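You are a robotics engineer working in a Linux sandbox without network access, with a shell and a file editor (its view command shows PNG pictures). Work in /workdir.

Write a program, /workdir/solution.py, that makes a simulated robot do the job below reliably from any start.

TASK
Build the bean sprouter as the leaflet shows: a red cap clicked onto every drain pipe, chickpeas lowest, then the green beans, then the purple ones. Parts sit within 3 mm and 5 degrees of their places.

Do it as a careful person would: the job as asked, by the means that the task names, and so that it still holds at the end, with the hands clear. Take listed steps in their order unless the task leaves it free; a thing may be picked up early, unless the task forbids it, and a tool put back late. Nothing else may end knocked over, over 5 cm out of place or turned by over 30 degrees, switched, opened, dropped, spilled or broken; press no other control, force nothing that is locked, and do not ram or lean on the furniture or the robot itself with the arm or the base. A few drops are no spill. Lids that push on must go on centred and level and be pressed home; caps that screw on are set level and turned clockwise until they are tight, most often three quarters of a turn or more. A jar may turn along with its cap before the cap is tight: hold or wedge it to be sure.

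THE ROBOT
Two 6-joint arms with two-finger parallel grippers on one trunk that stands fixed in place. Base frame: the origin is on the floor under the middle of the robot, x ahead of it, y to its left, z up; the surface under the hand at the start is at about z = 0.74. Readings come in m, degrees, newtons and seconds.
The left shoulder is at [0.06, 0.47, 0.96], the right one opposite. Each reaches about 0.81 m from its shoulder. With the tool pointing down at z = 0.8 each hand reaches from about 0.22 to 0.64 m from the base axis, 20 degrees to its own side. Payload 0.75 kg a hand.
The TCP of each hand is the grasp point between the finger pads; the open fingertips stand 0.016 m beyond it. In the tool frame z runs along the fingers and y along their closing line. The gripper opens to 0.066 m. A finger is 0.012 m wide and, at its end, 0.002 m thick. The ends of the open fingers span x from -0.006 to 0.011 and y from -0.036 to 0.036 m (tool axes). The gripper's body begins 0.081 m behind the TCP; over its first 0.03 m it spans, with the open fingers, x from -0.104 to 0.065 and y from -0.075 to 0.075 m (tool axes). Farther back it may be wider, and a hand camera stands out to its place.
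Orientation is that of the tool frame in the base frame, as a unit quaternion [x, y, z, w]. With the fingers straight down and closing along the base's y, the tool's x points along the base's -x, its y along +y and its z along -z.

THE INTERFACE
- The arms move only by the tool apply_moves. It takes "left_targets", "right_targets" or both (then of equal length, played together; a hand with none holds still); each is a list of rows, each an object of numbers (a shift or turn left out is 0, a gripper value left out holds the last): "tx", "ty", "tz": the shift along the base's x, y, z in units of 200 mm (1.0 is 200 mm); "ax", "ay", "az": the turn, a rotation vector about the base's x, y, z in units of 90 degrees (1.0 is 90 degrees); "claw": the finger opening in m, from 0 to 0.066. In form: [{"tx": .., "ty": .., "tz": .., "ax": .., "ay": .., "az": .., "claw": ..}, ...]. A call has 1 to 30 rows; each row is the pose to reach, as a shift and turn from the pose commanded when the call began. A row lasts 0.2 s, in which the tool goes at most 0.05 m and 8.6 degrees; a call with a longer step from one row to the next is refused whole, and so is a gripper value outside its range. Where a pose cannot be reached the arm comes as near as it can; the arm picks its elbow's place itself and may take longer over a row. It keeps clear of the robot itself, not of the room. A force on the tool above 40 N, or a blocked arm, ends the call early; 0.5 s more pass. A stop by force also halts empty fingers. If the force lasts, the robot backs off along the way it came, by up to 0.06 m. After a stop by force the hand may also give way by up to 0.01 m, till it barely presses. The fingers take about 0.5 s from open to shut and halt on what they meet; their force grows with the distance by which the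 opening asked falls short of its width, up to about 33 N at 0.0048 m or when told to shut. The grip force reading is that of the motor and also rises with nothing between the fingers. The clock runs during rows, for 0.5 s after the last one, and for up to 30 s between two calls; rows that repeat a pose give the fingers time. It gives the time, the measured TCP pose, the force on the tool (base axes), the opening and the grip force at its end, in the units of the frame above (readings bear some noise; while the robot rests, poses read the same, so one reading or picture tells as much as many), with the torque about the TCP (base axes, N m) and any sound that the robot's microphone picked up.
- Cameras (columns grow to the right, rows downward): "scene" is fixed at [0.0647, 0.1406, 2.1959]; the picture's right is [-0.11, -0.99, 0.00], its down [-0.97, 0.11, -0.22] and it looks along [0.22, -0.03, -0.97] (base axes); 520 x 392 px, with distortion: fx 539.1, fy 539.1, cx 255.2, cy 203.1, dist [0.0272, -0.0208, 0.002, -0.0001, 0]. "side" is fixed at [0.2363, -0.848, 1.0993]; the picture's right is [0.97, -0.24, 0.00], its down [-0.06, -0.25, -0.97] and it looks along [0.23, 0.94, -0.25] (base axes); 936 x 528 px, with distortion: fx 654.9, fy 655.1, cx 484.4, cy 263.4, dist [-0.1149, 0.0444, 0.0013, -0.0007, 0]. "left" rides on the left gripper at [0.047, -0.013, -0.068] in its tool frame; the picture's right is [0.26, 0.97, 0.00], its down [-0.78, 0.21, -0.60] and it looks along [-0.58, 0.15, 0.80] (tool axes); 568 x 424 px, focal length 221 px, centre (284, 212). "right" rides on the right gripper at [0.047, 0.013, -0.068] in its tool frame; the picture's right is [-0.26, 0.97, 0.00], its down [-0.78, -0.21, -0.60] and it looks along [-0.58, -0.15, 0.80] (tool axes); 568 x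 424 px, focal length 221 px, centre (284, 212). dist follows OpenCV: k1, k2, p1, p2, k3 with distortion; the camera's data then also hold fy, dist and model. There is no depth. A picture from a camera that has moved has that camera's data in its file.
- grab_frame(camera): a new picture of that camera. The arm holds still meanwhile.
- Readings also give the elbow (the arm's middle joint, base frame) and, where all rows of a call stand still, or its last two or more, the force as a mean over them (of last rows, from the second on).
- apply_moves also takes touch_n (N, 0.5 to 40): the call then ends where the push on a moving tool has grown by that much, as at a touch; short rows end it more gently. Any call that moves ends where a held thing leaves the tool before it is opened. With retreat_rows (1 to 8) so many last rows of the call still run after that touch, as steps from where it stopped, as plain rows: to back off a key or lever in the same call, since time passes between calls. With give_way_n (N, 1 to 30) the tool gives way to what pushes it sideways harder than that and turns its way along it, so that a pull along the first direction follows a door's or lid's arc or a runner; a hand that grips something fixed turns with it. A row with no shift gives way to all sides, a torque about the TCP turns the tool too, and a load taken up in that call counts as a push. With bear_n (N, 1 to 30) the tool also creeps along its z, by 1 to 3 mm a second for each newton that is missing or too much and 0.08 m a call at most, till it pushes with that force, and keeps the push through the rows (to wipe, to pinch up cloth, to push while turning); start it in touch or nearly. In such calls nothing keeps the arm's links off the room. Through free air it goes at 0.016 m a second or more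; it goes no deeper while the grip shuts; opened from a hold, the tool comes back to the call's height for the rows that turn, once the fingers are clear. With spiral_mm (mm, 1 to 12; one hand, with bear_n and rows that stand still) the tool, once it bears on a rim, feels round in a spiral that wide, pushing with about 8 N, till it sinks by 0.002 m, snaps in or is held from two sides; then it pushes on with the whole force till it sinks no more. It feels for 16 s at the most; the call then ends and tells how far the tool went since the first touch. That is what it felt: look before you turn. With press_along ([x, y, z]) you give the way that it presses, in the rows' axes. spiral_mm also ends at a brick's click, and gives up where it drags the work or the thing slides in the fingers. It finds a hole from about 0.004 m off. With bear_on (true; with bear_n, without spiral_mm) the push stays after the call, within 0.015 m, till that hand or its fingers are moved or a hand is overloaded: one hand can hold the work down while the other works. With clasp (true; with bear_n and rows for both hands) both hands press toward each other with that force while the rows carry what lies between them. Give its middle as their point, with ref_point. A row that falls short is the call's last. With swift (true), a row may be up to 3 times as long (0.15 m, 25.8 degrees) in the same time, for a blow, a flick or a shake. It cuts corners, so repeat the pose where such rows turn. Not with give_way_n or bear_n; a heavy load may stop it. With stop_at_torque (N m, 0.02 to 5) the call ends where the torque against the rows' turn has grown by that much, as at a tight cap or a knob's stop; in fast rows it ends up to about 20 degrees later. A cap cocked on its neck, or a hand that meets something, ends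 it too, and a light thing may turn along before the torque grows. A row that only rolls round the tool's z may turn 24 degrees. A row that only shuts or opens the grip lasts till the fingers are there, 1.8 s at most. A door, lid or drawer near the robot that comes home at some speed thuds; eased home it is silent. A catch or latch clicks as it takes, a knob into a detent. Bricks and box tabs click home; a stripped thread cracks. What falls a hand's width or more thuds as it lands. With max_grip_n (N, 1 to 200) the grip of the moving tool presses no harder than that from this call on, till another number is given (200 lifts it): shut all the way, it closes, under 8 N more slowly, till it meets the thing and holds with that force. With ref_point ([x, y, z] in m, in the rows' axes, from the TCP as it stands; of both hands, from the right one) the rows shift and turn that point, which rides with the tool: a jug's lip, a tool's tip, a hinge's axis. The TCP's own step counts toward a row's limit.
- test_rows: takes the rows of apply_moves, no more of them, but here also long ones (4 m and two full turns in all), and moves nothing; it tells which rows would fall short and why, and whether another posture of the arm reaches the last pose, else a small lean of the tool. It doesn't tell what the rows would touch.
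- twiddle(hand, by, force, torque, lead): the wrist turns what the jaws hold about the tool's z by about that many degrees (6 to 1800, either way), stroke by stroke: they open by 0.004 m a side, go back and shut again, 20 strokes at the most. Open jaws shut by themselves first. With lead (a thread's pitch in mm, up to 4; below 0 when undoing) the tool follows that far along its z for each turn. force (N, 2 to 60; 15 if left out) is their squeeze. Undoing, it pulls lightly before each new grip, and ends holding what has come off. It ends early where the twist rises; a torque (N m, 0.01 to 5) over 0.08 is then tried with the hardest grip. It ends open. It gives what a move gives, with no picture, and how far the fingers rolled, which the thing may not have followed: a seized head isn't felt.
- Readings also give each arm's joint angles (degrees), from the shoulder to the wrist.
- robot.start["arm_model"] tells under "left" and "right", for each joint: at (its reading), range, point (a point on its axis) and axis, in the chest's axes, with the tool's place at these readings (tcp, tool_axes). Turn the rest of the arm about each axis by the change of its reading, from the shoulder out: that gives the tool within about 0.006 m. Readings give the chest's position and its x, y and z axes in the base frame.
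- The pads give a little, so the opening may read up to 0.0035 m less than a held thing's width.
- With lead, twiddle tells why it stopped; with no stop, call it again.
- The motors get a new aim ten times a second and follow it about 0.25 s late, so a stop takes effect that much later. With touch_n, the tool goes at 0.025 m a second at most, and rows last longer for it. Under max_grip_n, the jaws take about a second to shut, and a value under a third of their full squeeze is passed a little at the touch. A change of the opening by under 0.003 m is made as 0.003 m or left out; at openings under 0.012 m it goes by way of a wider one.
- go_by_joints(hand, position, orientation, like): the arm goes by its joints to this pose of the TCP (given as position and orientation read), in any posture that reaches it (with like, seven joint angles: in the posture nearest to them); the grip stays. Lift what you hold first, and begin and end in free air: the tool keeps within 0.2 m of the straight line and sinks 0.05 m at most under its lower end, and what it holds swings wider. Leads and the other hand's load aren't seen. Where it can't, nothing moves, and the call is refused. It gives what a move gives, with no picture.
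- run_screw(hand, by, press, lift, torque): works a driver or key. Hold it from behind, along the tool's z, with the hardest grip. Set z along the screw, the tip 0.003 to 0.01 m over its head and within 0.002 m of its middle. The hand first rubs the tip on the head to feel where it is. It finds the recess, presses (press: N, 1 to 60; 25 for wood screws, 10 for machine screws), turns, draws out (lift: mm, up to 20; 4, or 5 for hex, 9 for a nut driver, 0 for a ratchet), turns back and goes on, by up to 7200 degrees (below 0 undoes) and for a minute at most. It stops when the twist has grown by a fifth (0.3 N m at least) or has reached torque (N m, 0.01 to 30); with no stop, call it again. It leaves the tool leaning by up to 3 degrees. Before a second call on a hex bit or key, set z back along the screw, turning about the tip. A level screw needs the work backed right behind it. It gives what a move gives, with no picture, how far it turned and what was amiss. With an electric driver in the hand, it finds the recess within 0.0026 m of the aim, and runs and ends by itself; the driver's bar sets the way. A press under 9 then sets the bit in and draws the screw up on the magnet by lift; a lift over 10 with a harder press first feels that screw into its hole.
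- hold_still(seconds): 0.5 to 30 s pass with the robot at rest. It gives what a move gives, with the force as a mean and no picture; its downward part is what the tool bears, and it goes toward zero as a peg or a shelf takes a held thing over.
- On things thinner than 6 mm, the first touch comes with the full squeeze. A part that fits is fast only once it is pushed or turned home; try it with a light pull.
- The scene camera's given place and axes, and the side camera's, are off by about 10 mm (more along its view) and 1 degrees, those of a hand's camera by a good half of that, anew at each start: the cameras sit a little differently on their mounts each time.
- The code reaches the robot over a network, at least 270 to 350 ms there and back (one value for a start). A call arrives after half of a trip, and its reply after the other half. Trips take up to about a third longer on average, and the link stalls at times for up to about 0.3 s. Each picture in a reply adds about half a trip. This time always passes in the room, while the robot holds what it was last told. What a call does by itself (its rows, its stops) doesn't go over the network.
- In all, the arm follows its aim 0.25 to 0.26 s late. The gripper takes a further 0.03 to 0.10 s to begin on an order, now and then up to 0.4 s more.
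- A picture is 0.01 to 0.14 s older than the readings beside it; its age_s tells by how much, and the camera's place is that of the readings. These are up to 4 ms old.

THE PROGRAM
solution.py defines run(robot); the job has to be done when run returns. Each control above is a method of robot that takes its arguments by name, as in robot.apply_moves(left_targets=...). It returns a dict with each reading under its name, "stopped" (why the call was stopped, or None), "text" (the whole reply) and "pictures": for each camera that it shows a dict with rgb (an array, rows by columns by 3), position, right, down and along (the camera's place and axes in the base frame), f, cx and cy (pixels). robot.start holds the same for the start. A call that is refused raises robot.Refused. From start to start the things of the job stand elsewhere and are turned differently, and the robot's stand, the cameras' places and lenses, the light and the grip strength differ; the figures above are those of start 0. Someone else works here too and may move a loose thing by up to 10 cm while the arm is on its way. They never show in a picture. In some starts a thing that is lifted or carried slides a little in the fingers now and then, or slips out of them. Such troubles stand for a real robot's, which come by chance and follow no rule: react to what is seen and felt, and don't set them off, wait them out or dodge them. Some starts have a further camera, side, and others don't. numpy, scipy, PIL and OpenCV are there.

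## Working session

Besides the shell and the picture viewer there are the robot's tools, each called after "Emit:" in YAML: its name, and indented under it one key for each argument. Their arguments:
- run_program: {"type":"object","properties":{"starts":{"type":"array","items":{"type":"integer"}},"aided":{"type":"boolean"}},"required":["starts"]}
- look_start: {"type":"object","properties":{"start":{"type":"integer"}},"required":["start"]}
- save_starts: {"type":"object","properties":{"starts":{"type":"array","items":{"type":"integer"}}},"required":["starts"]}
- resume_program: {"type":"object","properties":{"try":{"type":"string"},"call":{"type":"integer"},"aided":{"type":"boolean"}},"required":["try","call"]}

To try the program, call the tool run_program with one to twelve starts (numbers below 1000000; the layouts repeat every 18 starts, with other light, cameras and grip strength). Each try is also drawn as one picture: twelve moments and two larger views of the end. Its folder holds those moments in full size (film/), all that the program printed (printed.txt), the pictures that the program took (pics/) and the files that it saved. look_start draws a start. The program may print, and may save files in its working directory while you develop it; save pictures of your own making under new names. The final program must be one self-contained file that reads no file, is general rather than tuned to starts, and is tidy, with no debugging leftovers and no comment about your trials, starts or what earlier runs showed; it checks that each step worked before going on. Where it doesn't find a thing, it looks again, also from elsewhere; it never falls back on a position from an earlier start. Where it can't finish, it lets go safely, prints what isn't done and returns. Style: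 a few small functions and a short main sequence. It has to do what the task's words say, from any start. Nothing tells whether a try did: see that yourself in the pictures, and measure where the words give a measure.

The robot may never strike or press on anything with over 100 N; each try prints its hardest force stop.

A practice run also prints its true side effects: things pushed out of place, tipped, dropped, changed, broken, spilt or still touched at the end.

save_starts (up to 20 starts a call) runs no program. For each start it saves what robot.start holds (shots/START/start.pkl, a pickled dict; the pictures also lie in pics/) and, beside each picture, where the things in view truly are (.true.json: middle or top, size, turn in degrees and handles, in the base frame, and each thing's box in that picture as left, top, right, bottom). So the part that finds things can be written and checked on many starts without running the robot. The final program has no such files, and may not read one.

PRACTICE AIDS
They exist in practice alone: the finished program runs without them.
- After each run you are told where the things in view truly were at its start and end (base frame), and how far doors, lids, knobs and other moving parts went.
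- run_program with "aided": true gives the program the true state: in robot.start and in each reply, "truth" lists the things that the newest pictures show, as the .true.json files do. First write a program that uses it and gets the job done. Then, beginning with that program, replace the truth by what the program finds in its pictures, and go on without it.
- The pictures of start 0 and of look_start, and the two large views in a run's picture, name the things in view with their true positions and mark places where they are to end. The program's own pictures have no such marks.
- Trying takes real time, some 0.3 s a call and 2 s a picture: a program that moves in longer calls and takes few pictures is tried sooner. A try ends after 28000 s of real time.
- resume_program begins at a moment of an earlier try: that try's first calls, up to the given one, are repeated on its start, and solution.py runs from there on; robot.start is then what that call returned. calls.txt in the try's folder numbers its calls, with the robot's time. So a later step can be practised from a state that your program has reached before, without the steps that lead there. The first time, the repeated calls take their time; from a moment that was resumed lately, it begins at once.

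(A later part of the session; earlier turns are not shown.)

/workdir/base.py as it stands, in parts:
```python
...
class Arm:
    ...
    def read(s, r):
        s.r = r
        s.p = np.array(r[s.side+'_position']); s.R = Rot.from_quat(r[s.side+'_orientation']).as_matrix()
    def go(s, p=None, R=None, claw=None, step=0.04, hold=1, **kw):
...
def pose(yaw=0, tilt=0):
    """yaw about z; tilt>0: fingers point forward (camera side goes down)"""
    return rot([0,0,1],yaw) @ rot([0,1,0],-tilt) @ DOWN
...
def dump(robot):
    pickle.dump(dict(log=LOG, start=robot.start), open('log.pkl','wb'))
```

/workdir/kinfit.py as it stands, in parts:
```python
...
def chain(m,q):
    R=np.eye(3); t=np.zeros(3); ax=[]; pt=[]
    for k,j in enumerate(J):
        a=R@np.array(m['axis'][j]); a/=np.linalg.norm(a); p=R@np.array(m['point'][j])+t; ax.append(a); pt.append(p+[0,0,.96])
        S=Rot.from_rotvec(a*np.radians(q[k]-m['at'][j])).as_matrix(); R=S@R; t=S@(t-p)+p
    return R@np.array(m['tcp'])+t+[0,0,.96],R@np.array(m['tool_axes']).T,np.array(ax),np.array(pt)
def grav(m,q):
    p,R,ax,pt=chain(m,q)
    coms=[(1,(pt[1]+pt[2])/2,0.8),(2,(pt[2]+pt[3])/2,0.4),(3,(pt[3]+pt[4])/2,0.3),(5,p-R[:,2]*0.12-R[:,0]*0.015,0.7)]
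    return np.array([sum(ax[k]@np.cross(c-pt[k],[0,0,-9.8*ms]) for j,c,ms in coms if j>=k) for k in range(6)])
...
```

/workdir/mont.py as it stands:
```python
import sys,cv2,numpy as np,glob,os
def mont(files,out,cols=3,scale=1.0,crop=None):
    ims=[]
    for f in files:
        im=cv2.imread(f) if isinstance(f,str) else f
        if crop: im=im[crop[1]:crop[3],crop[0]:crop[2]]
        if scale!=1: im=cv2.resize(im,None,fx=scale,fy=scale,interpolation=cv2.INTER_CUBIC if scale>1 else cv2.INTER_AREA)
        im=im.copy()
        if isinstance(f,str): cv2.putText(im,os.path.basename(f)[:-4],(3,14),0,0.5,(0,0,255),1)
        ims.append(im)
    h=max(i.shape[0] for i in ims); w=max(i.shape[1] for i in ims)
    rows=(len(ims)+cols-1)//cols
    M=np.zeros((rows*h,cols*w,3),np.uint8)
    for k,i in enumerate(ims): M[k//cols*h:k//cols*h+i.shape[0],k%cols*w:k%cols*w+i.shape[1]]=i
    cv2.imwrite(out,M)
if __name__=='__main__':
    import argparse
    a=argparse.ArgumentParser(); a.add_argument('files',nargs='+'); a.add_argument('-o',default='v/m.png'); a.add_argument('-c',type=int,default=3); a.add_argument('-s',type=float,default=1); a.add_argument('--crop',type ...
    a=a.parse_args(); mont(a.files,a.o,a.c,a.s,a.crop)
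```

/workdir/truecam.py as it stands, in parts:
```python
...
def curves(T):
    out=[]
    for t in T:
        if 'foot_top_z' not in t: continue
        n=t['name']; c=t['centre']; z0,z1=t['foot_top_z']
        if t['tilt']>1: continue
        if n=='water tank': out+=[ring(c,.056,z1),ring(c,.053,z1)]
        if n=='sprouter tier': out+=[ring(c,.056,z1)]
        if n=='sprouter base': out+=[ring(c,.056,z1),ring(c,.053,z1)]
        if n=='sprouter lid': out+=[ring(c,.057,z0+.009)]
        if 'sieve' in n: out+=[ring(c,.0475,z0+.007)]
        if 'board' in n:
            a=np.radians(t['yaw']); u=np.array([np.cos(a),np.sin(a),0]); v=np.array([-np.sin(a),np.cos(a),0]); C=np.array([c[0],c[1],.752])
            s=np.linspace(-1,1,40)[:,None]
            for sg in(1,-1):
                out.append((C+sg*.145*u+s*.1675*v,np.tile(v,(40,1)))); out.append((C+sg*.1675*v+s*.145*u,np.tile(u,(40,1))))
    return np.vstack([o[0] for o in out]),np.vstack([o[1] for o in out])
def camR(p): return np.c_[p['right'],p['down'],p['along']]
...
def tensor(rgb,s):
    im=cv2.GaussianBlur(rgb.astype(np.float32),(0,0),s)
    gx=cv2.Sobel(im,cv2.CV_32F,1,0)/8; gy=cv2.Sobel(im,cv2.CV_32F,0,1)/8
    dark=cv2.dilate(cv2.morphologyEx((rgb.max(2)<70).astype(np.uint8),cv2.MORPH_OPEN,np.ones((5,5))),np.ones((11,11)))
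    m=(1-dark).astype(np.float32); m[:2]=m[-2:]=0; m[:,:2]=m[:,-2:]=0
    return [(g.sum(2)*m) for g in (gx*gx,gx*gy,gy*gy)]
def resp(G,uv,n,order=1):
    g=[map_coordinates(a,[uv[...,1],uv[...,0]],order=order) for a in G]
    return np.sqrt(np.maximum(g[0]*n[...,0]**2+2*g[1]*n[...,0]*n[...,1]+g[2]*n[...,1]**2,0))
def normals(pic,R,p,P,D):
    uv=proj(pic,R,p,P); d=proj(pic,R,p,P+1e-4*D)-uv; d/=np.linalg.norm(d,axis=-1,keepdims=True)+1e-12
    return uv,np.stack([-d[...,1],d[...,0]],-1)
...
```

```bash
cd /workdir
cat > fric.py <<'EOF'
import pickle,sys,numpy as np
from kinfit import *
def ik(m,p,R,q):
    q=np.array(q,float)
    for _ in range(30):
        p1,R1,ax,pt=chain(m,q); Jm=np.r_[np.cross(ax,p1-pt).T,ax.T]
        e=np.r_[p-p1,Rot.from_matrix(R@R1.T).as_rotvec()]
        q+=np.degrees(np.linalg.solve(Jm.T@Jm+1e-6*np.eye(6),Jm.T@e))
    return q
if __name__=='__main__':
  np.set_printoptions(linewidth=200,suppress=True)
  D=pickle.load(open(sys.argv[1]+'/log.pkl','rb'))
  for s in ('right',):
    m=D['start']['arm_model'][s]; prev=np.array(m['at'])[J]
    for e in D['log']:
        if e['side']!=s: continue
        q=np.array(e['read'][s+'_joint angles'])[J]; qc=ik(m,e['cp'],e['cR'],q)
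        p1,R1,ax,pt=chain(m,q); tau=np.cross(ax,p1-pt)@e['read'][s+'_force']+ax@e['read'][s+'_moment']
        print('dq',np.round(q-prev).astype(int),'err',np.round(q-qc,2),'tau',np.round(tau,2),'g',np.round(grav(m,q),1)[1:5]); prev=q
EOF
python3 fric.py runs/003_start6
```

```text
dq [-15   7   0   1  -8 -15] err [-0.26 -0.67  0.63  0.47 -0.2  -0.31] tau [-0.27  0.37  1.45 -0.12  0.83 -0.  ] g [6.  3.2 0.1 0.1]
dq [  0   5   7   0 -13   0] err [-0.26 -0.99  0.16  0.37  0.1  -0.2 ] tau [ 0.24 -0.91 -0.92  0.1  -0.22  0.  ] g [6.2 3.  0.1 0.1]
dq [ 0  4  3  0 -6  0] err [-0.26 -1.2   0.58  0.37 -0.11 -0.2 ] tau [-0.41 -1.15 -1.11 -0.12 -0.25  0.05] g [6.3 2.8 0.  0.1]
dq [  0  -1  -2   0   6 -35] err [-0.16  1.3   0.97  0.8  -0.12 -0.51] tau [0.15 1.09 0.98 0.05 0.13 0.01] g [ 6.3  2.9 -0.   0.1]
dq [ 0  0  0 -1  0 60] err [-0.06  1.11  0.85 -0.14  0.02 -0.09] tau [ 0.14  0.47 -0.49  0.07 -0.49 -0.01] g [6.2 2.8 0.1 0. ]
dq [ 0  0  0 -1  1 61] err [ 0.43  1.02  0.54 -1.14  0.57  0.7 ] tau [-0.08  1.1   1.18  0.04  0.26  0.02] g [ 6.1  2.7  0.1 -0.1]
dq [  -1    0    0    2    0 -121] err [-0.26  0.8   0.57  1.1   0.18 -0.71] tau [ 0.16  0.45  0.34  0.04  0.07 -0.02] g [ 6.3  2.9 -0.   0.1]
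dq [  0   0  -1   0   2 -60] err [-0.37  0.79 -0.62  1.15  2.   -0.44] tau [0.05 0.66 1.4  0.01 0.62 0.01] g [ 6.2  2.9 -0.1  0. ]
dq [  0   0  -1  -1   1 -59] err [-0.18  0.8  -1.33  0.05  3.05  0.45] tau [-0.04  0.38  1.47  0.05  0.81  0.03] g [ 6.2  2.8 -0.1 -0.1]
dq [  0   0   2   1  -3 118] err [-0.36  0.8   0.27  1.1   0.18 -1.01] tau [ 0.16 -0.45 -1.48  0.07 -0.78 -0.04] g [ 6.3  2.9 -0.   0.1]
dq [  0  21 -34   0  42   0] err [-0.33 -0.71  1.08  0.76 -0.11 -0.3 ] tau [0.1  0.62 1.74 0.04 1.14 0.02] g [ 7.5  2.9 -0.  -0.2]
dq [  0 -40  68   0 -82  -1] err [-0.39  0.75 -0.27  2.58  0.95 -2.96] tau [-0.01 -0.04 -1.27 -0.   -0.57 -0.  ] g [ 4.5  2.7 -0.   0.3]
dq [ 12  26 -42 -25  59 -50] err [-0.48 -0.31 -0.23  1.25  1.21 -0.67] tau [-0.57  0.57  1.83  0.22  1.    0.03] g [ 6.6  2.8  0.1 -0.1]
dq [-25  -8  16  59 -24 -51] err [-0.08  1.06 -1.62 -0.56  2.2   0.72] tau [-0.05 -0.18 -0.69  0.11 -0.48  0.  ] g [ 6.   2.7 -0.3 -0.1]
dq [ 12   0  -6 -34   4 101] err [-0.56 -0.9   0.97  1.1  -0.02 -1.01] tau [0.23 0.71 1.93 0.09 1.01 0.03] g [ 6.2  3.  -0.   0.1]
dq [  9 -11  19   0  -7   9] err [-0.7   0.97 -0.2   1.09  0.49 -1.25] tau [ 0.08 -0.19 -1.84  0.06 -1.02  0.  ] g [5.1 2.7 0.  0.1]
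dq [-17 -13  10   0   2 -17] err [-0.4   0.44 -0.42  1.11  0.74 -0.96] tau [ 0.16  0.3  -0.95  0.14 -0.87  0.05] g [ 4.1  2.8 -0.   0.1]
dq [ -1  29 -45   0  15  -1] err [-0.25 -0.49  0.63  1.21  0.21 -0.6 ] tau [0.3  0.61 2.09 0.12 1.32 0.02] g [ 6.8  3.2 -0.   0.1]
dq [ 16  10 -18   0   7  17] err [-0.5  -0.73  1.2   1.   -0.41 -0.66] tau [0.2  0.91 2.13 0.05 1.49 0.02] g [7.6 3.3 0.  0.1]
dq [  0   0 -15   0  15   0] err [-0.5  -0.69  1.46  1.   -0.62 -0.36] tau [0.4  1.29 2.31 0.17 1.77 0.02] g [7.6 3.3 0.  0.1]
dq [ -6 -14  48  -1 -32  28] err [ 0.04  1.41 -0.04  0.37  0.3  -0.6 ] tau [ 0.11 -0.29 -1.91  0.08 -1.15 -0.  ] g [6.3 2.9 0.1 0.1]
```

```bash
cd /workdir && cat > exp3.py <<'EOF'
def run(robot):
    L, R = Arm(robot,'left'), Arm(robot,'right')
    A=R; rec=[]
    def note(tag):
        rec.append((tag,A.cp.copy(),A.cR.copy(),{k:v for k,v in A.r.items() if k not in('pictures','truth','text')}))
    note('start')
    c=np.array([0.40,-0.1,0.9]); Rr=pose(35)
    A.go(c,Rr,hold=0); note('go')
    for i in range(3): A.read(robot.hold_still(seconds=0.5)); note('hold')
    A.read(robot.hold_still(seconds=5)); note('hold5')
    for ax,name in (([0,0,1],'z'),([0.74,-0.67,0],'t'),([0.67,0.74,0],'r')):
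        for k in list(range(1,9))+list(range(7,-9,-1))+list(range(-7,1)):
            A.go(c+np.array(ax)*0.002*k,hold=0); note(name+str(k*2))
    A.go(c+[0,0,0.06],hold=0); note('up60')
    for i in range(2): A.read(robot.hold_still(seconds=1)); note('hold')
    A.go(c,hold=0); note('down')
    for i in range(2): A.read(robot.hold_still(seconds=1)); note('hold')
    A.go(c+[0,0,0.06],step=0.004,hold=0); note('up60slow')
    for i in range(2): A.read(robot.hold_still(seconds=1)); note('hold')
    A.go(c,step=0.004,hold=0); note('downslow')
    for i in range(2): A.read(robot.hold_still(seconds=1)); note('hold')
    pickle.dump(dict(rec=rec,start=robot.start),open('rec.pkl','wb'))
EOF
cat base.py exp3.py > solution.py
cat > showrec.py <<'EOF'
from fric import *
np.set_printoptions(linewidth=200,suppress=True)
D=pickle.load(open(sys.argv[1]+'/rec.pkl','rb')); s='right'; m=D['start']['arm_model'][s]
for tag,cp,cR,r in D['rec']:
    q=np.array(r[s+'_joint angles'])[J]; qc=ik(m,cp,cR,q); R=Rot.from_quat(r[s+'_orientation']).as_matrix()
    p1,R1,ax,pt=chain(m,q); tau=np.cross(ax,p1-pt)@r[s+'_force']+ax@r[s+'_moment']
    print(tag,np.round((r[s+'_position']-cp)*1000,1),q[:5],np.round(q-qc,1)[:5],np.round(tau,1)[:3])
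EOF
```

```text
(no output)
```

Emit:
run_program:
  starts: [0]

```text
start 0: the program ran to its end; ended at 130 s after 113 calls; force stops 0; side effects: none; picture: runs/004_start0/film.png
truly, at the start (base frame, m): sprouter base middle [0.481, 0.062, 0.762], turned -106.0 degrees; sprouter tier middle [0.608, 0.437, 0.774], turned -146.0 degrees; chickpea sieve middle [0.557, -0.108, 0.766], turned -90.0 degrees; sprouter tier middle [0.543, 0.249, 0.774], turned -99.0 degrees; mung bean sieve middle [0.599, -0.272, 0.766], turned -14.0 degrees; sprouter tier middle [0.422, 0.414, 0.774], turned -99.0 degrees; adzuki bean sieve middle [0.412, -0.108, 0.766], turned -90.0 degrees; water tank middle [0.399, 0.271, 0.774], turned -99.0 degrees; sprouter lid middle [0.431, -0.287, 0.77], turned -4.0 degrees; siphon cap middle [0.311, 0.32, 0.761], turned -179.0 degrees; siphon cap middle [0.299, 0.262, 0.761], turned -117.0 degrees; siphon cap middle [0.337, -0.159, 0.761], turned -139.0 degrees; siphon cap middle [0.258, -0.159, 0.749], turned 179.0 degrees; dark bamboo board middle [0.457, -0.18, 0.75], turned -90.0 degrees; light bamboo board middle [0.455, 0.335, 0.75], turned -99.0 degrees
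truly, at the end (base frame, m): sprouter base middle [0.481, 0.062, 0.762], turned -106.0 degrees; sprouter tier middle [0.608, 0.437, 0.774], turned -146.0 degrees; chickpea sieve middle [0.557, -0.108, 0.766], turned -90.0 degrees; sprouter tier middle [0.543, 0.249, 0.774], turned -99.0 degrees; mung bean sieve middle [0.599, -0.272, 0.766], turned -14.0 degrees; sprouter tier middle [0.422, 0.414, 0.774], turned -99.0 degrees; adzuki bean sieve middle [0.412, -0.108, 0.766], turned -90.0 degrees; water tank middle [0.399, 0.271, 0.774], turned -99.0 degrees; sprouter lid middle [0.431, -0.287, 0.77], turned -4.0 degrees; siphon cap middle [0.311, 0.32, 0.761], turned -179.0 degrees; siphon cap middle [0.299, 0.262, 0.761], turned -117.0 degrees; siphon cap middle [0.337, -0.159, 0.761], turned -139.0 degrees; siphon cap middle [0.258, -0.159, 0.749], turned 179.0 degrees; dark bamboo board middle [0.457, -0.18, 0.75], turned -90.0 degrees; light bamboo board middle [0.455, 0.335, 0.75], turned -99.0 degrees; sprouter leaflet middle [0.774, 0.079, 0.873], turned -90.0 degrees
```

```bash
cd /workdir && python3 showrec.py runs/004_start0 | tr -s ' '
```

```text
start [0. 0. 0.] [53.3 23.5 65.2 0. 92.1] [-0. -0. 0. 0. -0.] [0.4 0. 0. ]
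go [-1.8 -0.7 6.5] [47.1 32.1 72.6 1. 75.1] [-0.3 -0.9 0.2 1. 0.4] [ 0.8 -0.6 -0.3]
hold [-1.8 -0.8 5.2] [47.1 32.3 72.6 1. 75.1] [-0.3 -0.7 0.2 1. 0.4] [-0.2 -0.5 -0.1]
hold [-1.8 -0.9 4.9] [47.1 32.3 72.6 1. 75.1] [-0.3 -0.7 0.2 1. 0.4] [-0.1 0.1 0.2]
hold [-1.6 -1.1 4.6] [47.1 32.3 72.7 1. 75.1] [-0.3 -0.7 0.3 1. 0.4] [ 0. -0.4 0. ]
hold5 [-1.7 -1.5 3.4] [47.1 32.4 72.7 1. 75. ] [-0.3 -0.6 0.3 1. 0.3] [ 0.6 -0.3 0.1]
z2 [-2.1 -2. 1.3] [47.1 32.4 72.7 1. 75.2] [-0.3 -0.5 0.5 1. 0.2] [-0.1 0.5 1.1]
z4 [-2.8 -2.7 -0.5] [47.1 32.4 72.7 1. 75.5] [-0.3 -0.4 0.7 1. 0.2] [0.5 1.2 2. ]
z6 [-3.2 -3.2 -2.4] [47.1 32.4 72.6 1. 75.8] [-0.3 -0.2 0.8 1. 0.2] [-0.1 0.7 1.5]
z8 [-3. -2.7 -2.8] [47.1 32.5 72.3 1. 76.1] [-0.3 -0. 0.7 1. 0.2] [0.2 0.7 1.2]
z10 [-3.4 -3.2 -4.6] [47.1 32.5 72.2 1. 76.4] [-0.3 0.1 0.8 1. 0.1] [0.3 1.1 1.7]
z12 [-2.9 -2.9 -4.4] [47.1 32.5 71.8 1. 76.8] [-0.3 0.2 0.7 1. 0.2] [0. 0.6 1.4]
z14 [-3.3 -3.2 -5.7] [47.1 32.5 71.7 1. 77.1] [-0.3 0.3 0.8 1. 0.2] [-0.2 0.8 1.4]
z16 [-3.7 -3.6 -7.4] [47.1 32.5 71.6 1. 77.4] [-0.3 0.4 0.9 1. 0.2] [0.2 0.9 1.1]
z14 [-3. -3.6 -5.1] [47. 32.5 71.6 1. 77.4] [-0.4 0.3 0.7 1. 0.5] [-0.1 0.8 1. ]
z12 [-2.5 -3.4 -2.8] [47. 32.4 71.5 1. 77.3] [-0.4 0.1 0.4 1. 0.7] [-0. 0.5 0.6]
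z10 [-1.6 -2.8 -0.9] [47. 32.4 71.5 1. 76.9] [-0.4 -0. 0.1 1. 0.6] [-0.2 -0.3 -0.5]
z8 [-1.5 -2.6 1.1] [47. 32.4 71.5 1. 76.8] [-0.4 -0.1 -0.1 1. 0.9] [0. 0.4 0.5]
z6 [-0.6 -1.4 3.2] [47. 32.4 71.5 1. 76.5] [-0.4 -0.2 -0.3 1. 0.9] [ 0.3 -0.5 -0.9]
z4 [-0.5 -1.6 3.8] [47. 32.4 71.8 1. 76.1] [-0.4 -0.4 -0.2 1. 0.8] [ 0.2 -0.6 -1. ]
z2 [-0.1 -1.2 5.5] [47. 32.4 71.8 1. 75.9] [-0.4 -0.5 -0.4 1. 0.9] [ 0. -0.9 -0.9]
z0 [ 0.4 -0.6 7.4] [47. 32.5 71.9 1. 75.6] [-0.4 -0.5 -0.5 1. 0.9] [ 0.2 -0.5 -0.3]
z-2 [ 1. -0.1 8.2] [47. 32.6 71.9 1. 75.3] [-0.4 -0.5 -0.7 1. 0.9] [-0. -1. -0.9]
z-4 [-0.1 -1. 7. ] [47. 32.6 72.5 1. 74.8] [-0.4 -0.6 -0.3 1. 0.7] [ 0. -1. -1.3]
z-6 [-0.1 -1.1 7.5] [47. 32.6 72.8 1. 74.5] [-0.4 -0.7 -0.2 1. 0.8] [-0.1 -0.7 -0.8]
z-8 [-0.3 -1.1 8. ] [47. 32.6 73. 1. 74.1] [-0.4 -0.8 -0.2 1. 0.7] [ 0.1 -0.5 -0.5]
z-10 [-0.2 -1.2 6.1] [47. 33. 73.1 1. 74. ] [-0.4 -0.6 -0.2 1. 0.9] [-0.2 -0.7 -0.4]
z-12 [ 0.3 -0.6 6.7] [47. 33.2 73.1 1. 73.7] [-0.4 -0.5 -0.4 1. 0.9] [ 0. -0.6 -0.6]
z-14 [ 0.7 -0.1 8.2] [47. 33.2 73.2 1. 73.4] [-0.4 -0.6 -0.5 1. 0.9] [-0. -0.8 -0.9]
z-16 [ 0.5 -0.4 7.3] [47. 33.3 73.5 1. 73. ] [-0.4 -0.6 -0.4 1. 0.8] [-0.2 -0.8 -0.7]
z-14 [ 0.3 -0.5 5. ] [47. 33.3 73.5 1. 73. ] [-0.4 -0.5 -0.2 1. 0.5] [-0.2 0.2 0.1]
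z-12 [-0.3 -1.1 2.9] [47. 33.4 73.5 1. 73.2] [-0.4 -0.3 -0. 1. 0.4] [0.1 0.2 0.7]
z-10 [-0.9 -2. 1. ] [47. 33.4 73.5 1. 73.6] [-0.4 -0.2 0.2 1. 0.5] [0.2 0.3 1. ]
z-8 [-1.2 -2.2 -1. ] [47. 33.4 73.5 1. 73.7] [-0.4 -0. 0.3 1. 0.3] [0.3 0.4 0.8]
z-6 [-1.9 -2.7 -3.1] [47. 33.4 73.4 1. 74. ] [-0.4 0.1 0.4 1. 0.3] [-0. 0.3 0.8]
z-4 [-2.3 -3.3 -3.9] [47. 33.4 73.2 1. 74.5] [-0.4 0.2 0.4 1. 0.4] [-0. 0.8 1.6]
z-2 [-2.3 -3.2 -5.7] [47. 33.4 73.2 1. 74.5] [-0.4 0.3 0.6 1. 0.1] [-0.4 0.5 0.9]
z0 [-2.8 -3.8 -7.4] [47. 33.4 73.1 1. 74.8] [-0.4 0.4 0.7 1. 0.1] [0.1 0.5 1. ]
t2 [-4.1 -2.5 -7.1] [46.9 33.4 73.1 1. 74.9] [-0.3 0.4 0.7 1. 0.2] [-0.1 0.6 0.7]
t4 [-4.1 -2.2 -6.9] [46.7 33.4 73.1 1. 74.9] [-0.3 0.4 0.7 1. 0.2] [0. 0.2 0.4]
t6 [-4.3 -2. -6.5] [46.6 33.4 73. 1. 74.9] [-0.1 0.4 0.6 1. 0.2] [-0.2 0.3 0.5]
t8 [-4.7 -1.3 -6.4] [46.4 33.4 73. 1. 74.9] [-0.1 0.4 0.7 1. 0.2] [0.5 0.8 0.9]
t10 [-4.9 -1.1 -6.2] [46.2 33.4 72.9 1. 75. ] [-0.1 0.4 0.6 1. 0.3] [0.4 0.5 0.9]
t12 [-4.7 -1.5 -5.8] [46. 33.4 72.9 1. 75.1] [-0. 0.4 0.6 1. 0.4] [-0.2 1.2 1.7]
t14 [-4.8 -1.7 -5.5] [45.7 33.4 72.8 1. 75.2] [-0.1 0.4 0.5 1. 0.5] [0.2 1.1 1.6]
t16 [-4.2 -2. -4.8] [45.4 33.4 72.7 1. 75.2] [-0.2 0.3 0.4 1. 0.5] [0. 0.1 0.2]
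t14 [-2.3 -3.6 -4.6] [45.3 33.4 72.7 1. 75.2] [-0.5 0.4 0.4 1. 0.5] [-0.1 0.1 0.1]
t12 [-1.8 -3.7 -4.7] [45.5 33.4 72.7 1. 75.2] [-0.5 0.4 0.4 1. 0.5] [-0.1 0.4 0.4]
t10 [-1.6 -3.6 -4.7] [45.8 33.4 72.7 1. 75.2] [-0.5 0.4 0.4 1. 0.5] [-0.1 0.4 0.5]
t8 [-2.3 -2.8 -4.5] [46.1 33.3 72.7 1. 75.2] [-0.4 0.3 0.4 1. 0.5] [ 0.1 -0.2 -0.3]
t6 [-1.8 -3.6 -4.5] [46.2 33.3 72.7 1. 75.2] [-0.5 0.3 0.3 1. 0.5] [ 0.4 0. -0.6]
t4 [-1.5 -3.3 -4.3] [46.4 33.3 72.7 1. 75.2] [-0.6 0.3 0.3 1. 0.5] [-0.3 0.4 0.5]
t2 [-1.5 -3.4 -4. ] [46.7 33.3 72.7 1. 75.2] [-0.5 0.3 0.3 1. 0.5] [-0.1 0.7 0.6]
t0 [-1.4 -3.3 -4.1] [46.9 33.3 72.6 1. 75.2] [-0.5 0.3 0.2 1. 0.5] [-0. 0.9 1.3]
t-2 [-1.4 -3. -3.8] [47.1 33.3 72.6 1. 75.2] [-0.5 0.3 0.2 1. 0.5] [0.1 0.5 1. ]
t-4 [-0.9 -3.3 -3.6] [47.3 33.3 72.6 1. 75.2] [-0.6 0.3 0.2 1. 0.5] [-0.3 0.4 0.7]
t-6 [-0.4 -3.5 -3.5] [47.5 33.3 72.6 1. 75.2] [-0.6 0.3 0.2 1. 0.5] [-0.1 -0. -0.3]
t-8 [-0.4 -3.9 -3.4] [47.7 33.3 72.6 1. 75.2] [-0.6 0.3 0.2 1. 0.5] [-0.3 0.3 0.7]
t-10 [-0.9 -3.5 -3.2] [48. 33.3 72.6 1. 75.2] [-0.6 0.3 0.2 1. 0.5] [0. 0.7 0.4]
t-12 [-0.8 -3.1 -3. ] [48.2 33.3 72.5 1. 75.2] [-0.6 0.3 0.1 1. 0.5] [0. 1. 1.]
t-14 [-0.4 -3.5 -3. ] [48.4 33.2 72.5 1. 75.2] [-0.6 0.2 0.1 1. 0.5] [0. 0.5 0.8]
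t-16 [-0.1 -3.6 -2.7] [48.6 33.2 72.5 1. 75.3] [-0.6 0.2 0.2 1. 0.6] [-0.1 0.7 0.9]
t-14 [-1.5 -2.2 -2.6] [48.6 33.2 72.5 1. 75.3] [-0.4 0.2 0.1 1. 0.6] [0.1 0.4 0.5]
t-12 [-2.5 -1.2 -2.4] [48.5 33.2 72.4 1. 75.3] [-0.3 0.2 0. 1. 0.6] [0.2 0.2 0.5]
t-10 [-2.8 -1. -2.4] [48.3 33.2 72.4 1. 75.3] [-0.3 0.2 0. 1. 0.6] [-0.1 0.3 -0.2]
t-8 [-2.2 -1.1 -2.4] [48. 33.2 72.4 1. 75.2] [-0.3 0.2 0. 1. 0.5] [-0. -0.4 -0.7]
t-6 [-2.3 -0.9 -2.2] [47.8 33.2 72.4 1. 75.2] [-0.3 0.2 0. 1. 0.5] [ 0.1 0.3 -0. ]
t-4 [-2.3 -0.7 -2.5] [47.6 33.2 72.4 1. 75.2] [-0.3 0.2 0. 1. 0.5] [-0.2 -0. -0.2]
t-2 [-2.2 -0.7 -2.4] [47.4 33.2 72.5 1. 75.1] [-0.2 0.2 0.1 1. 0.4] [ 0.2 -0.8 -1.6]
t0 [-2.6 -1. -3.4] [47.2 33.2 72.6 1. 75. ] [-0.2 0.2 0.2 1. 0.3] [ 0.5 -0.6 -1.7]
r2 [-3.5 -3.2 -3.3] [47.1 33.2 72.6 1. 75. ] [-0.3 -0.2 0.9 1. 0. ] [-0.1 1. 1.5]
r4 [-3.8 -3.8 -1.7] [47.1 33.2 72.3 1. 75.1] [-0.3 -0.6 1.4 1. -0.2] [-0.3 1.1 1.6]
r6 [-3.6 -3.3 2.3] [47.1 33.3 71.4 1. 75.7] [-0.3 -0.9 1.2 1. 0.1] [-0. 0.5 1.8]
r8 [-3. -3.2 4.2] [47.1 33.6 70.5 1. 76.1] [-0.3 -1.1 1. 1. 0.2] [-0.6 0.8 2. ]
r10 [-2.7 -2.4 3.4] [47.1 34.2 69.6 1. 76.3] [-0.3 -0.9 0.9 1. 0.1] [-0.1 0.8 2. ]
r12 [-2.1 -2. 4.4] [47.1 34.7 68.5 1. 76.9] [-0.3 -0.8 0.5 1. 0.3] [-0. 0.8 2. ]
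r14 [-2.2 -2. 3.4] [47.1 35.2 67.9 1. 77.1] [-0.3 -0.7 0.7 1. 0.2] [-0. 0.6 1.8]
r16 [-1.7 -1.6 3.8] [47.1 35.8 66.7 1. 77.7] [-0.3 -0.6 0.3 1. 0.4] [0.2 0.5 1.9]
r14 [-0.3 -0.1 3.7] [47.1 35.8 66.7 1. 77.6] [-0.3 -0.1 -0.5 1. 0.7] [ 0.3 -0.5 -1.1]
r12 [-0.7 -0.7 -1. ] [47.1 35.8 67.7 1. 77.1] [-0.3 0.3 -0.3 1. 0.5] [-0. -0.2 -0.8]
r10 [-0.5 -0.3 -3.2] [47. 35.8 68.2 1. 76.9] [-0.4 0.7 -0.5 1. 0.7] [-0.2 -0.5 -1.2]
r8 [-1.1 -1.2 -7.4] [47. 35.7 69.1 1. 76.5] [-0.4 1. -0.4 1. 0.6] [ 0.2 -0.5 -1.7]
r6 [ -1.6 -1.7 -11.8] [47. 35.7 70. 1. 76.1] [-0.4 1.5 -0.2 1. 0.5] [-0.6 -0.2 -1.6]
r4 [ -2. -2.2 -13.1] [47. 35.4 70.8 1. 75.8] [-0.4 1.6 -0.1 1. 0.5] [ 0.1 -0.3 -1.8]
r2 [ -2. -2.3 -12.7] [47. 34.9 71.6 1. 75.4] [-0.4 1.5 -0.1 1. 0.4] [-0.4 -0.6 -2. ]
r0 [ -2.1 -2.3 -12.3] [47. 34.3 72.5 1. 75. ] [-0.4 1.3 0.1 1. 0.3] [ 0.1 -0.5 -1.8]
r-2 [ -2.5 -2.7 -11.7] [47. 33.9 73.2 1. 74.8] [-0.4 1.3 0.1 1. 0.4] [ 0.2 -0.5 -1.9]
r-4 [ -1.9 -2.3 -12.1] [47. 33.6 73.8 1. 74.5] [-0.4 1.4 -0. 1. 0.4] [-0.1 -0.2 -1.8]
r-6 [ -2. -2.3 -12.3] [47. 33.2 74.4 1. 74.2] [-0.4 1.4 -0.1 1. 0.4] [ 0.1 -0.5 -1.9]
r-8 [ -2. -2.3 -12.2] [47. 32.8 75.1 1. 73.9] [-0.4 1.4 -0.1 1. 0.4] [-0. -0.6 -2.1]
r-10 [ -2. -2.5 -11.6] [47. 32.3 75.9 1. 73.6] [-0.4 1.3 0. 1. 0.4] [ 0.4 -0.4 -1.7]
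r-12 [ -1.8 -1.8 -11.2] [47. 32. 76.3 1. 73.5] [-0.4 1.4 -0.2 1. 0.6] [ 0. -0.1 -1.7]
r-14 [ -1.9 -2.1 -10.7] [47. 31.5 77.1 1. 73.2] [-0.4 1.3 -0.1 1. 0.5] [-0.1 -0.8 -2.1]
r-16 [-1. -1.2 -9.9] [47. 31.3 77.3 1. 73.2] [-0.4 1.5 -0.6 1. 0.8] [ 0.1 -0.3 -1.7]
r-14 [ -2.6 -2.9 -10. ] [47. 31.2 77.5 1. 73.1] [-0.4 1. 0.3 1. 0.4] [ 0. 0.6 -0.2]
r-12 [-3.3 -3.9 -8.4] [47. 31.2 77.2 1.1 73.2] [-0.4 0.6 0.7 1.1 0.3] [-0.1 1. 1.1]
r-10 [-2.5 -2.9 -4.4] [47. 31.2 76.4 1.1 73.4] [-0.4 0.2 0.5 1.1 0.2] [-0.2 0.9 1.4]
r-8 [-2.2 -2.7 -1.3] [47. 31.2 75.8 1.1 73.7] [-0.4 -0.2 0.6 1.1 0.2] [0. 0.5 1.5]
r-6 [-2.6 -2.9 1. ] [47. 31.2 75.3 1.1 74. ] [-0.4 -0.6 0.8 1.1 0.2] [0.1 0.8 1.6]
r-4 [-2.4 -2.5 3. ] [47. 31.3 74.6 1.1 74.2] [-0.4 -0.9 0.8 1.1 0.1] [-0.2 1. 2.1]
r-2 [-2.5 -2.8 3.2] [47. 31.7 74. 1.1 74.5] [-0.4 -0.9 0.9 1.1 0.1] [0. 0.7 1.8]
r0 [-2.5 -3. 2.4] [47. 32.1 73.4 1.1 74.6] [-0.4 -0.9 1. 1.1 -0.1] [0.3 0.6 1.7]
up60 [ -1.1 -1.4 -16.8] [47. 32.3 65.1 1.1 84.8] [-0.4 1.7 0.3 1.1 0.2] [0.1 0.6 0.6]
hold [ -0.6 -1.7 -15.1] [46.9 32.3 64.8 1.1 85. ] [-0.5 1.7 -0. 1.1 0.4] [0.2 0.9 0.8]
hold [ -0.3 -1.2 -14.1] [46.9 32.3 64.7 1.1 85. ] [-0.5 1.7 -0.1 1.1 0.4] [0.1 1. 0.6]
down [0.5 0.3 9.6] [47. 32.3 71.7 1.1 75.6] [-0.4 -0.7 -0.7 1.1 0.9] [-0.2 -1.3 -0.9]
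hold [0.2 0.3 8.4] [47. 32.3 71.9 1.1 75.4] [-0.4 -0.7 -0.5 1.1 0.7] [-0.2 -0.5 -0.4]
hold [ 0. -0.1 7.9] [47. 32.3 72. 1.1 75.4] [-0.4 -0.7 -0.4 1.1 0.7] [ 0. -1. -0.7]
up60slow [ -2. -1.5 -17.4] [47. 32.4 65.1 1.1 85. ] [-0.4 1.8 0.3 1.1 0.4] [0.3 1.1 0.7]
hold [ -1.6 -1.3 -16. ] [47. 32.3 65. 1.1 85. ] [-0.4 1.7 0.2 1.1 0.4] [0.2 0.8 0.2]
hold [ -1.2 -1.3 -15. ] [47. 32.2 64.9 1.1 85. ] [-0.4 1.6 0.1 1.1 0.4] [0.3 0.9 0. ]
downslow [-0.8 -0.9 8. ] [47. 32. 72.4 1.1 75.2] [-0.4 -1. 0. 1.1 0.5] [-0. -0.9 -1. ]
hold [-1.2 -1.2 6.5] [47. 32.1 72.7 1.1 75. ] [-0.4 -0.9 0.3 1.1 0.3] [-0.4 -0.4 -0.8]
hold [-1.4 -1.4 6. ] [47. 32.1 72.8 1.1 75. ] [-0.4 -0.9 0.4 1.1 0.3] [-0.1 -0.7 -0.4]
```

```bash
cd /workdir
cat > profile_rz.py <<'EOF'
from truecam import *
import matplotlib
EOF
python3 -c "import matplotlib" ; cat > profile_rz.py <<'EOF'
from truecam import *
from mont import mont
def views(run,side):
    D=pickle.load(open(run+'/log.pkl','rb')); C=pickle.load(open(run.replace('/','_')+'.cam','rb')); out=[]
    for e,(x,ni,n) in zip(D['log'],C):
        if e['side']!=side or ni<0.75*n or np.degrees(np.linalg.norm(x[3:]))>8: continue
        pic=e['pic']; out.append((pic,Rot.from_rotvec(x[3:]).as_matrix()@camR(pic),pic['position']+x[:3],tensor(pic['rgb'],0.5)))
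    return out,D['start']['truth']
def emap(V,c,z0,rs,zs,cap=12,maxd=0.25):
    S=np.zeros((len(zs),len(rs))); N=S.copy()
    P=np.stack(np.broadcast_arrays(c[0]+rs[None,:,None]*np.cos(A),c[1]+rs[None,:,None]*np.sin(A),z0+zs[:,None,None]+0*A),-1); D=np.c_[-np.sin(A),np.cos(A),0*A]
    for pic,R,p,G in V:
        if np.linalg.norm(p-[c[0],c[1],z0])>maxd: continue
        uv,n=normals(pic,R,p,P,D); r=resp(G,uv,n); S+=np.minimum(r,cap).sum(-1); N+=(r>0).sum(-1)
    return S/np.maximum(N,30)
def show(M,rs,zs,name,k=3):
    im=cv2.applyColorMap((np.clip((M-M.min())/(M.max()-M.min()),0,1)*255).astype(np.uint8)[::-1],cv2.COLORMAP_JET); im=cv2.resize(im,None,fx=k,fy=k,interpolation=cv2.INTER_NEAREST)
    for i,r in enumerate(rs):
        if round(r*4000)%40==0: cv2.line(im,(i*k+1,0),(i*k+1,9999),(255,255,255),1); cv2.putText(im,'%d'%round(r*1000),(i*k+3,im.shape[0]-3),0,.4,(255,255,255))
    for i,z in enumerate(zs[::-1]):
        if round(z*4000)%40==0: cv2.line(im,(0,i*k+1),(9999,i*k+1),(255,255,255),1); cv2.putText(im,'%d'%round(z*1000),(3,i*k-2),0,.4,(255,255,255))
    cv2.putText(im,name,(40,15),0,.5,(255,255,255))
    from scipy.ndimage import maximum_filter
    pk=np.argwhere((M==maximum_filter(M,7))); pk=sorted(pk,key=lambda p:-M[tuple(p)])[:10]
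    print(name,[(float(round(rs[j]*1000,2)),float(round(zs[i]*1000,2)),float(round(M[i,j],1))) for i,j in pk])
    return im
if __name__=='__main__':
    rs=np.arange(0,.066,.00025); zs=np.arange(-.002,.050,.00025); ims=[]
    for run,side,name,idx in [('runs/003_start0','left','water tank',0),('runs/003_start6','left','sprouter tier',1),('runs/003_start6','right','adzuki bean sieve',0),('runs/003_start6','right','sprouter base',0)]:
        V,T=views(run,side); t=[t for t in T if t['name']==name]; t=min(t,key=lambda t:np.linalg.norm(np.array(t['centre'])-V[1][2]))
        ims.append(show(emap(V,t['centre'],t['foot_top_z'][0],rs,zs),rs,zs,name))
    mont(ims,'v/m.png',2)
EOF
time python3 profile_rz.py
```

```text
water tank [(3.0, 15.75, 12.0), (3.25, 15.75, 12.0), (2.75, 16.0, 12.0), (3.0, 16.0, 12.0), (3.25, 16.0, 12.0), (2.75, 16.25, 12.0), (3.0, 16.25, 12.0), (3.25, 16.25, 12.0), (3.0, 16.5, 12.0), (3.25, 16.5, 12.0)]
sprouter tier [(3.25, 17.5, 12.0), (3.25, 17.75, 12.0), (0.0, 20.5, 11.6), (0.0, 14.0, 11.5), (56.0, 44.0, 10.1), (56.0, 6.5, 8.7), (53.0, 11.25, 8.3), (52.0, 5.75, 8.3), (55.25, 3.5, 7.9), (4.25, 3.75, 7.7)]
adzuki bean sieve [(46.0, 9.75, 11.8), (2.75, 48.0, 11.7), (7.25, 43.0, 11.4), (6.25, 45.25, 11.1), (10.0, 40.5, 11.1), (14.75, 31.5, 10.7), (14.75, 30.25, 10.6), (15.25, 26.75, 10.4), (2.0, 42.25, 10.4), (14.25, 32.5, 10.3)]
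sprouter base [(0.0, -2.0, 0.0), (0.25, -2.0, 0.0), (0.5, -2.0, 0.0), (0.75, -2.0, 0.0), (1.0, -2.0, 0.0), (1.25, -2.0, 0.0), (1.5, -2.0, 0.0), (1.75, -2.0, 0.0), (2.0, -2.0, 0.0), (2.25, -2.0, 0.0)]Traceback (most recent call last):
  File "<string>", line 1, in <module>
    import matplotlib
ModuleNotFoundError: No module named 'matplotlib'
/workdir/profile_rz.py:17: RuntimeWarning: invalid value encountered in divide
  im=cv2.applyColorMap((np.clip((M-M.min())/(M.max()-M.min()),0,1)*255).astype(np.uint8)[::-1],cv2.COLORMAP_JET); im=cv2.resize(im,None,fx=k,fy=k,interpolation=cv2.INTER_NEAREST)
/workdir/profile_rz.py:17: RuntimeWarning: invalid value encountered in cast
  im=cv2.applyColorMap((np.clip((M-M.min())/(M.max()-M.min()),0,1)*255).astype(np.uint8)[::-1],cv2.COLORMAP_JET); im=cv2.resize(im,None,fx=k,fy=k,interpolation=cv2.INTER_NEAREST)

real	0m53.147s
user	0m41.639s
sys	0m11.018s
```

```bash
cd /workdir && cat > kin.py <<'EOF'
import numpy as np, pickle
from scipy.spatial.transform import Rotation as Rot
UPPER, KINK, FORE, HAND = 0.30594, np.radians(11.31), 0.3, 0.2
X, Y, Z = np.eye(3)
def rot(axis, a):
    return Rot.from_rotvec(np.multiply.outer(a, axis)).as_matrix()
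def pose(yaw=0, tilt=0):
    """degrees; tilt>0: fingers point forward (camera side goes down)"""
    return rot(Z,np.radians(yaw)) @ rot(Y,np.radians(180-tilt))
def fk(sh, q):
    Rz=rot(Z,q[0]); Rf=Rz@rot(Y,q[1]+q[2]-np.pi/2)
    R=Rf@rot(X,q[3])@rot(Y,q[4])@rot(X,q[5])@rot(Y,np.pi/2)
    return sh+UPPER*(Rz@rot(Y,q[1]+KINK-np.pi/2))[:,0]+FORE*Rf[:,0]+HAND*R[:,2], R
def ik(sh, p, R):
    w=p-HAND*R[:,2]-sh; d=np.linalg.norm(w); h=np.arctan2(w[1],w[0])
    if d>UPPER+FORE-0.002: return None
    bend=np.arccos((d*d-UPPER**2-FORE**2)/(2*UPPER*FORE))
    q1=np.arctan2(np.hypot(w[0],w[1]),w[2])-np.arctan2(FORE*np.sin(bend),UPPER+FORE*np.cos(bend))-KINK; q2=bend+KINK
    M=(rot(Z,h)@rot(Y,q1+q2-np.pi/2)).T@R@rot(Y,-np.pi/2)
    return np.array([h,q1,q2,np.arctan2(M[1,0],-M[2,0]),np.arccos(M[0,0]),np.arctan2(M[0,1],M[0,2])])
class Arm:
    def __init__(s, robot, side):
        s.robot, s.side = robot, side; s.sg=-1 if side=='left' else 1
        s.sh=np.array(robot.start['chest position']).round(3)+robot.start['arm_model'][side]['point'][1]
        s.read(robot.start); s.cp, s.cR = s.p.copy(), s.R.copy(); s.claw=0.066
    def read(s, r):
        s.r = r
        s.p = np.array(r[s.side+'_position']); s.R = Rot.from_quat(r[s.side+'_orientation']).as_matrix(); s.q=ik(s.sh,s.p,s.R)
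    def jump(s,p,R):
        p=np.array(p,float); q=np.degrees(ik(s.sh,p,R)); g=s.sg
        r=s.robot.go_by_joints(hand=s.side,position=list(map(float,p)),orientation=list(map(float,Rot.from_matrix(R).as_quat())),like=list(map(float,[g*q[0],q[1],0,q[2],g*q[3],q[4],g*q[5]])))
        s.cp,s.cR=p,R; s.read(r); return r
    def play(s,poses,**kw):
        rows=[]
        for p,R in poses:
            rows.append(dict(zip(['tx','ty','tz','ax','ay','az','claw'], map(float,[*((p-s.cp)/0.2), *(Rot.from_matrix(R@s.cR.T).as_rotvec(degrees=True)/90), s.claw]))))
        r = s.robot.apply_moves(**{s.side+'_targets': rows}, **kw)
        s.cp,s.cR=poses[-1]; s.read(r); return r
    def go(s, p=None, R=None, claw=None, step=0.04, hold=1, **kw):
        p = s.cp if p is None else np.array(p, float); R = s.cR if R is None else R
        if ik(s.sh,p,R) is None: print('unreachable',p); return None
        d = p - s.cp; w = Rot.from_matrix(R @ s.cR.T).as_rotvec()
        n = int(max(1, np.ceil(np.linalg.norm(d)/step), np.ceil(np.degrees(np.linalg.norm(w))/8)))
        if claw is not None: s.claw = claw
        return s.play([(s.cp+d*f,Rot.from_rotvec(w*f).as_matrix()@s.cR) for f in list(np.arange(1, n+1)/n) + [1]*hold],**kw)
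    def err(s): return np.degrees(s.q-ik(s.sh,s.cp,s.cR)).round(2)
LOG=[]
def snap(robot, arm, cam=None, tag=''):
    r = robot.grab_frame(camera=cam or arm.side)
    LOG.append(dict(tag=tag, side=arm.side, cam=cam or arm.side, pic=r['pictures'][cam or arm.side], truth=r.get('truth'), read={k:v for k,v in arm.r.items() if k not in('pictures','truth','text')}, cp=arm.cp.copy(), cR=arm.cR.copy()))
    return r
def dump(robot):
    pickle.dump(dict(log=LOG, start=robot.start), open('log.pkl','wb'))
EOF
cat > exp4.py <<'EOF'
def run(robot):
    np.set_printoptions(linewidth=200,suppress=True)
    L, R = Arm(robot,'left'), Arm(robot,'right')
    T=robot.start['truth']
    def find(n,near=(0.4,0.4,0.7)): return min([np.array(t['centre']) for t in T if t['name']==n],key=lambda c:np.linalg.norm(c-near))
    print(np.degrees(L.q),np.degrees(R.q))
    r=L.jump([0.3,0.6,1.05],pose(0)); print(r['text'][:300], L.err())
    for yaw in (0,-45,-90,-135,0,45,90,135,180):
        R.jump([0.36,-0.42,0.93],pose(yaw-14)); print(R.err(),R.p-R.cp); snap(robot,R,'side','hull')
    R.jump([0.36,-0.42,0.93],pose(76)); R.go(claw=0); snap(robot,R,'side','hull'); R.go(claw=0.066)
    def orbit(A,c,z,yaws,tag):
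        for yaw in yaws:
            for back,tilt,dz in ((0.0,0,0),(0.03,15,0.01),(-0.02,-20,0.0)):
                d=rot(Z,np.radians(yaw))@X; p=np.array([c[0],c[1],z+dz])-back*d; Rr=pose(yaw,tilt)
                q=ik(A.sh,p,Rr)
                if q is None or q[2]<0.45 or q[4]>2.1 or q[4]<0.3 or abs(q[5])>3: continue
                A.go(p,Rr); snap(robot,A,tag=tag)
        A.go([c[0],c[1],z+0.05],pose(yaws[len(yaws)//2]))
    R.jump([0.4,-0.2,0.95],pose(40))
    orbit(R,find('adzuki bean sieve'),0.825,(-30,40,110),'adzuki')
    orbit(R,find('sprouter lid'),0.83,(-30,40,110),'lid')
    R.jump([0.3,-0.4,1.0],pose(0))
    L.jump([0.4,0.3,0.95],pose(-30))
    orbit(L,find('sprouter tier'),0.835,(-80,-10,60),'tier')
    orbit(L,find('water tank'),0.835,(-100,-30,40),'tank')
    orbit(L,find('sprouter base'),0.83,(-110,-45,20),'base')
    orbit(L,find('siphon cap',(0.3,0.32,0.76)),0.825,(-100,-30,40),'cap')
    dump(robot)
EOF
cat kin.py exp4.py > solution.py
```

```text
(no output)
```

Emit:
run_program:
  starts: [0]
  aided: true

```text
start 0: the program ran to its end; ended at 180 s after 134 calls; force stops 0; side effects: none; picture: runs/005_start0/film.png
truly, at the start (base frame, m): sprouter base middle [0.481, 0.062, 0.762], turned -106.0 degrees; sprouter tier middle [0.608, 0.437, 0.774], turned -146.0 degrees; chickpea sieve middle [0.557, -0.108, 0.766], turned -90.0 degrees; sprouter tier middle [0.543, 0.249, 0.774], turned -99.0 degrees; mung bean sieve middle [0.599, -0.272, 0.766], turned -14.0 degrees; sprouter tier middle [0.422, 0.414, 0.774], turned -99.0 degrees; adzuki bean sieve middle [0.412, -0.108, 0.766], turned -90.0 degrees; water tank middle [0.399, 0.271, 0.774], turned -99.0 degrees; sprouter lid middle [0.431, -0.287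, 0.77], turned -4.0 degrees; siphon cap middle [0.311, 0.32, 0.761], turned -179.0 degrees; siphon cap middle [0.299, 0.262, 0.761], turned -117.0 degrees; siphon cap middle [0.337, -0.159, 0.761], turned -139.0 degrees; siphon cap middle [0.258, -0.159, 0.749], turned 179.0 degrees; dark bamboo board middle [0.457, -0.18, 0.75], turned -90.0 degrees; light bamboo board middle [0.455, 0.335, 0.75], turned -99.0 degrees
truly, at the end (base frame, m): sprouter base middle [0.481, 0.062, 0.762], turned -106.0 degrees; sprouter tier middle [0.608, 0.437, 0.774], turned -146.0 degrees; chickpea sieve middle [0.557, -0.108, 0.766], turned -90.0 degrees; sprouter tier middle [0.543, 0.249, 0.774], turned -99.0 degrees; mung bean sieve middle [0.599, -0.272, 0.766], turned -14.0 degrees; sprouter tier middle [0.422, 0.414, 0.774], turned -99.0 degrees; adzuki bean sieve middle [0.412, -0.108, 0.766], turned -90.0 degrees; water tank middle [0.399, 0.271, 0.774], turned -99.0 degrees; sprouter lid middle [0.431, -0.287, 0.77], turned -4.0 degrees; siphon cap middle [0.311, 0.32, 0.761], turned -179.0 degrees; siphon cap middle [0.299, 0.262, 0.761], turned -117.0 degrees; siphon cap middle [0.337, -0.159, 0.761], turned -139.0 degrees; siphon cap middle [0.258, -0.159, 0.749], turned 179.0 degrees; light bamboo board middle [0.455, 0.335, 0.75], turned -99.0 degrees; dark bamboo board middle [0.457, -0.18, 0.75], turned -90.0 degrees; red lead middle [0.606, -0.46, 0.743]
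[-40.93537915   8.62831618  84.06788084   0.12167013  87.86371159 -40.82591717] [53.35032415 23.43023684 65.25665326 -0.04351833 92.13828096 53.23442207]
t: 2.3
left_position: [0.3025, 0.6005, 1.0434]
left_orientation: [0.0, 1.0, -0.007, -0.012]
left_force: [3.6, 1.6, 0.8]
left_moment: [-0.06, 0.05, 0.01]
left_gripper_width: 0.0661
left_gripper_force: 0.0
left_joint angles: [-28.3, -14.6, 0.0, 108.9, 0.0, 87.5, -28.3]
left_elbow: [0.0437, 0.4611, 1.2 [-0.12  1.58 -0.19 -0.05  0.19 -0.11]
[ 0.38  1.77 -0.38 -0.02  0.53  0.52] [-0.001   0.0018 -0.0076]
[ 0.06  1.58 -0.02 -0.02  0.06 -0.37] [-0.0011  0.0001 -0.0083]
[-0.05  1.6  -0.06  0.1   0.2  -0.45] [-0.0013 -0.0002 -0.0082]
[ 0.    1.53 -0.   -0.08  0.19 -0.29] [-0.0015 -0.0005 -0.0081]
[-0.02  1.45  0.09 -0.01  0.02  0.35] [-0.0014 -0.0004 -0.0081]
[ 0.08  1.45  0.07 -0.18  0.07  0.67] [-0.0015 -0.0004 -0.008 ]
[ 0.05  1.34  0.19  0.01 -0.1   0.26] [-0.0016  0.     -0.008 ]
[ 0.06  1.32  0.22 -0.16 -0.09  0.62] [-0.0017 -0.0005 -0.008 ]
[ 0.09  1.3   0.24 -0.05 -0.09  0.36] [-0.0019  0.     -0.008 ]
```

```bash
cd /workdir && python3 -c "
import pickle,cv2,numpy as np
from mont import mont
D=pickle.load(open('runs/005_start0/log.pkl','rb'))
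print([e['tag'] for e in D['log']])
H=[e for e in D['log'] if e['tag']=='hull']
mont([H[i]['pic']['rgb'][:,:,::-1] for i in (0,2,5,6,8,9)],'v/m.png',3,1.0,(230,0,760,430))
"
```

```text
['hull', 'hull', 'hull', 'hull', 'hull', 'hull', 'hull', 'hull', 'hull', 'hull', 'adzuki', 'adzuki', 'adzuki', 'adzuki', 'adzuki', 'adzuki', 'adzuki', 'adzuki', 'adzuki', 'lid', 'lid', 'lid', 'lid', 'lid', 'lid', 'lid', 'lid', 'lid', 'tier', 'tier', 'tier', 'tier', 'tier', 'tier', 'tier', 'tier', 'tier', 'tank', 'tank', 'tank', 'tank', 'tank', 'tank', 'tank', 'tank', 'tank', 'base', 'base', 'base', 'base', 'base', 'base', 'cap', 'cap', 'cap', 'cap', 'cap', 'cap', 'cap', 'cap', 'cap']
```

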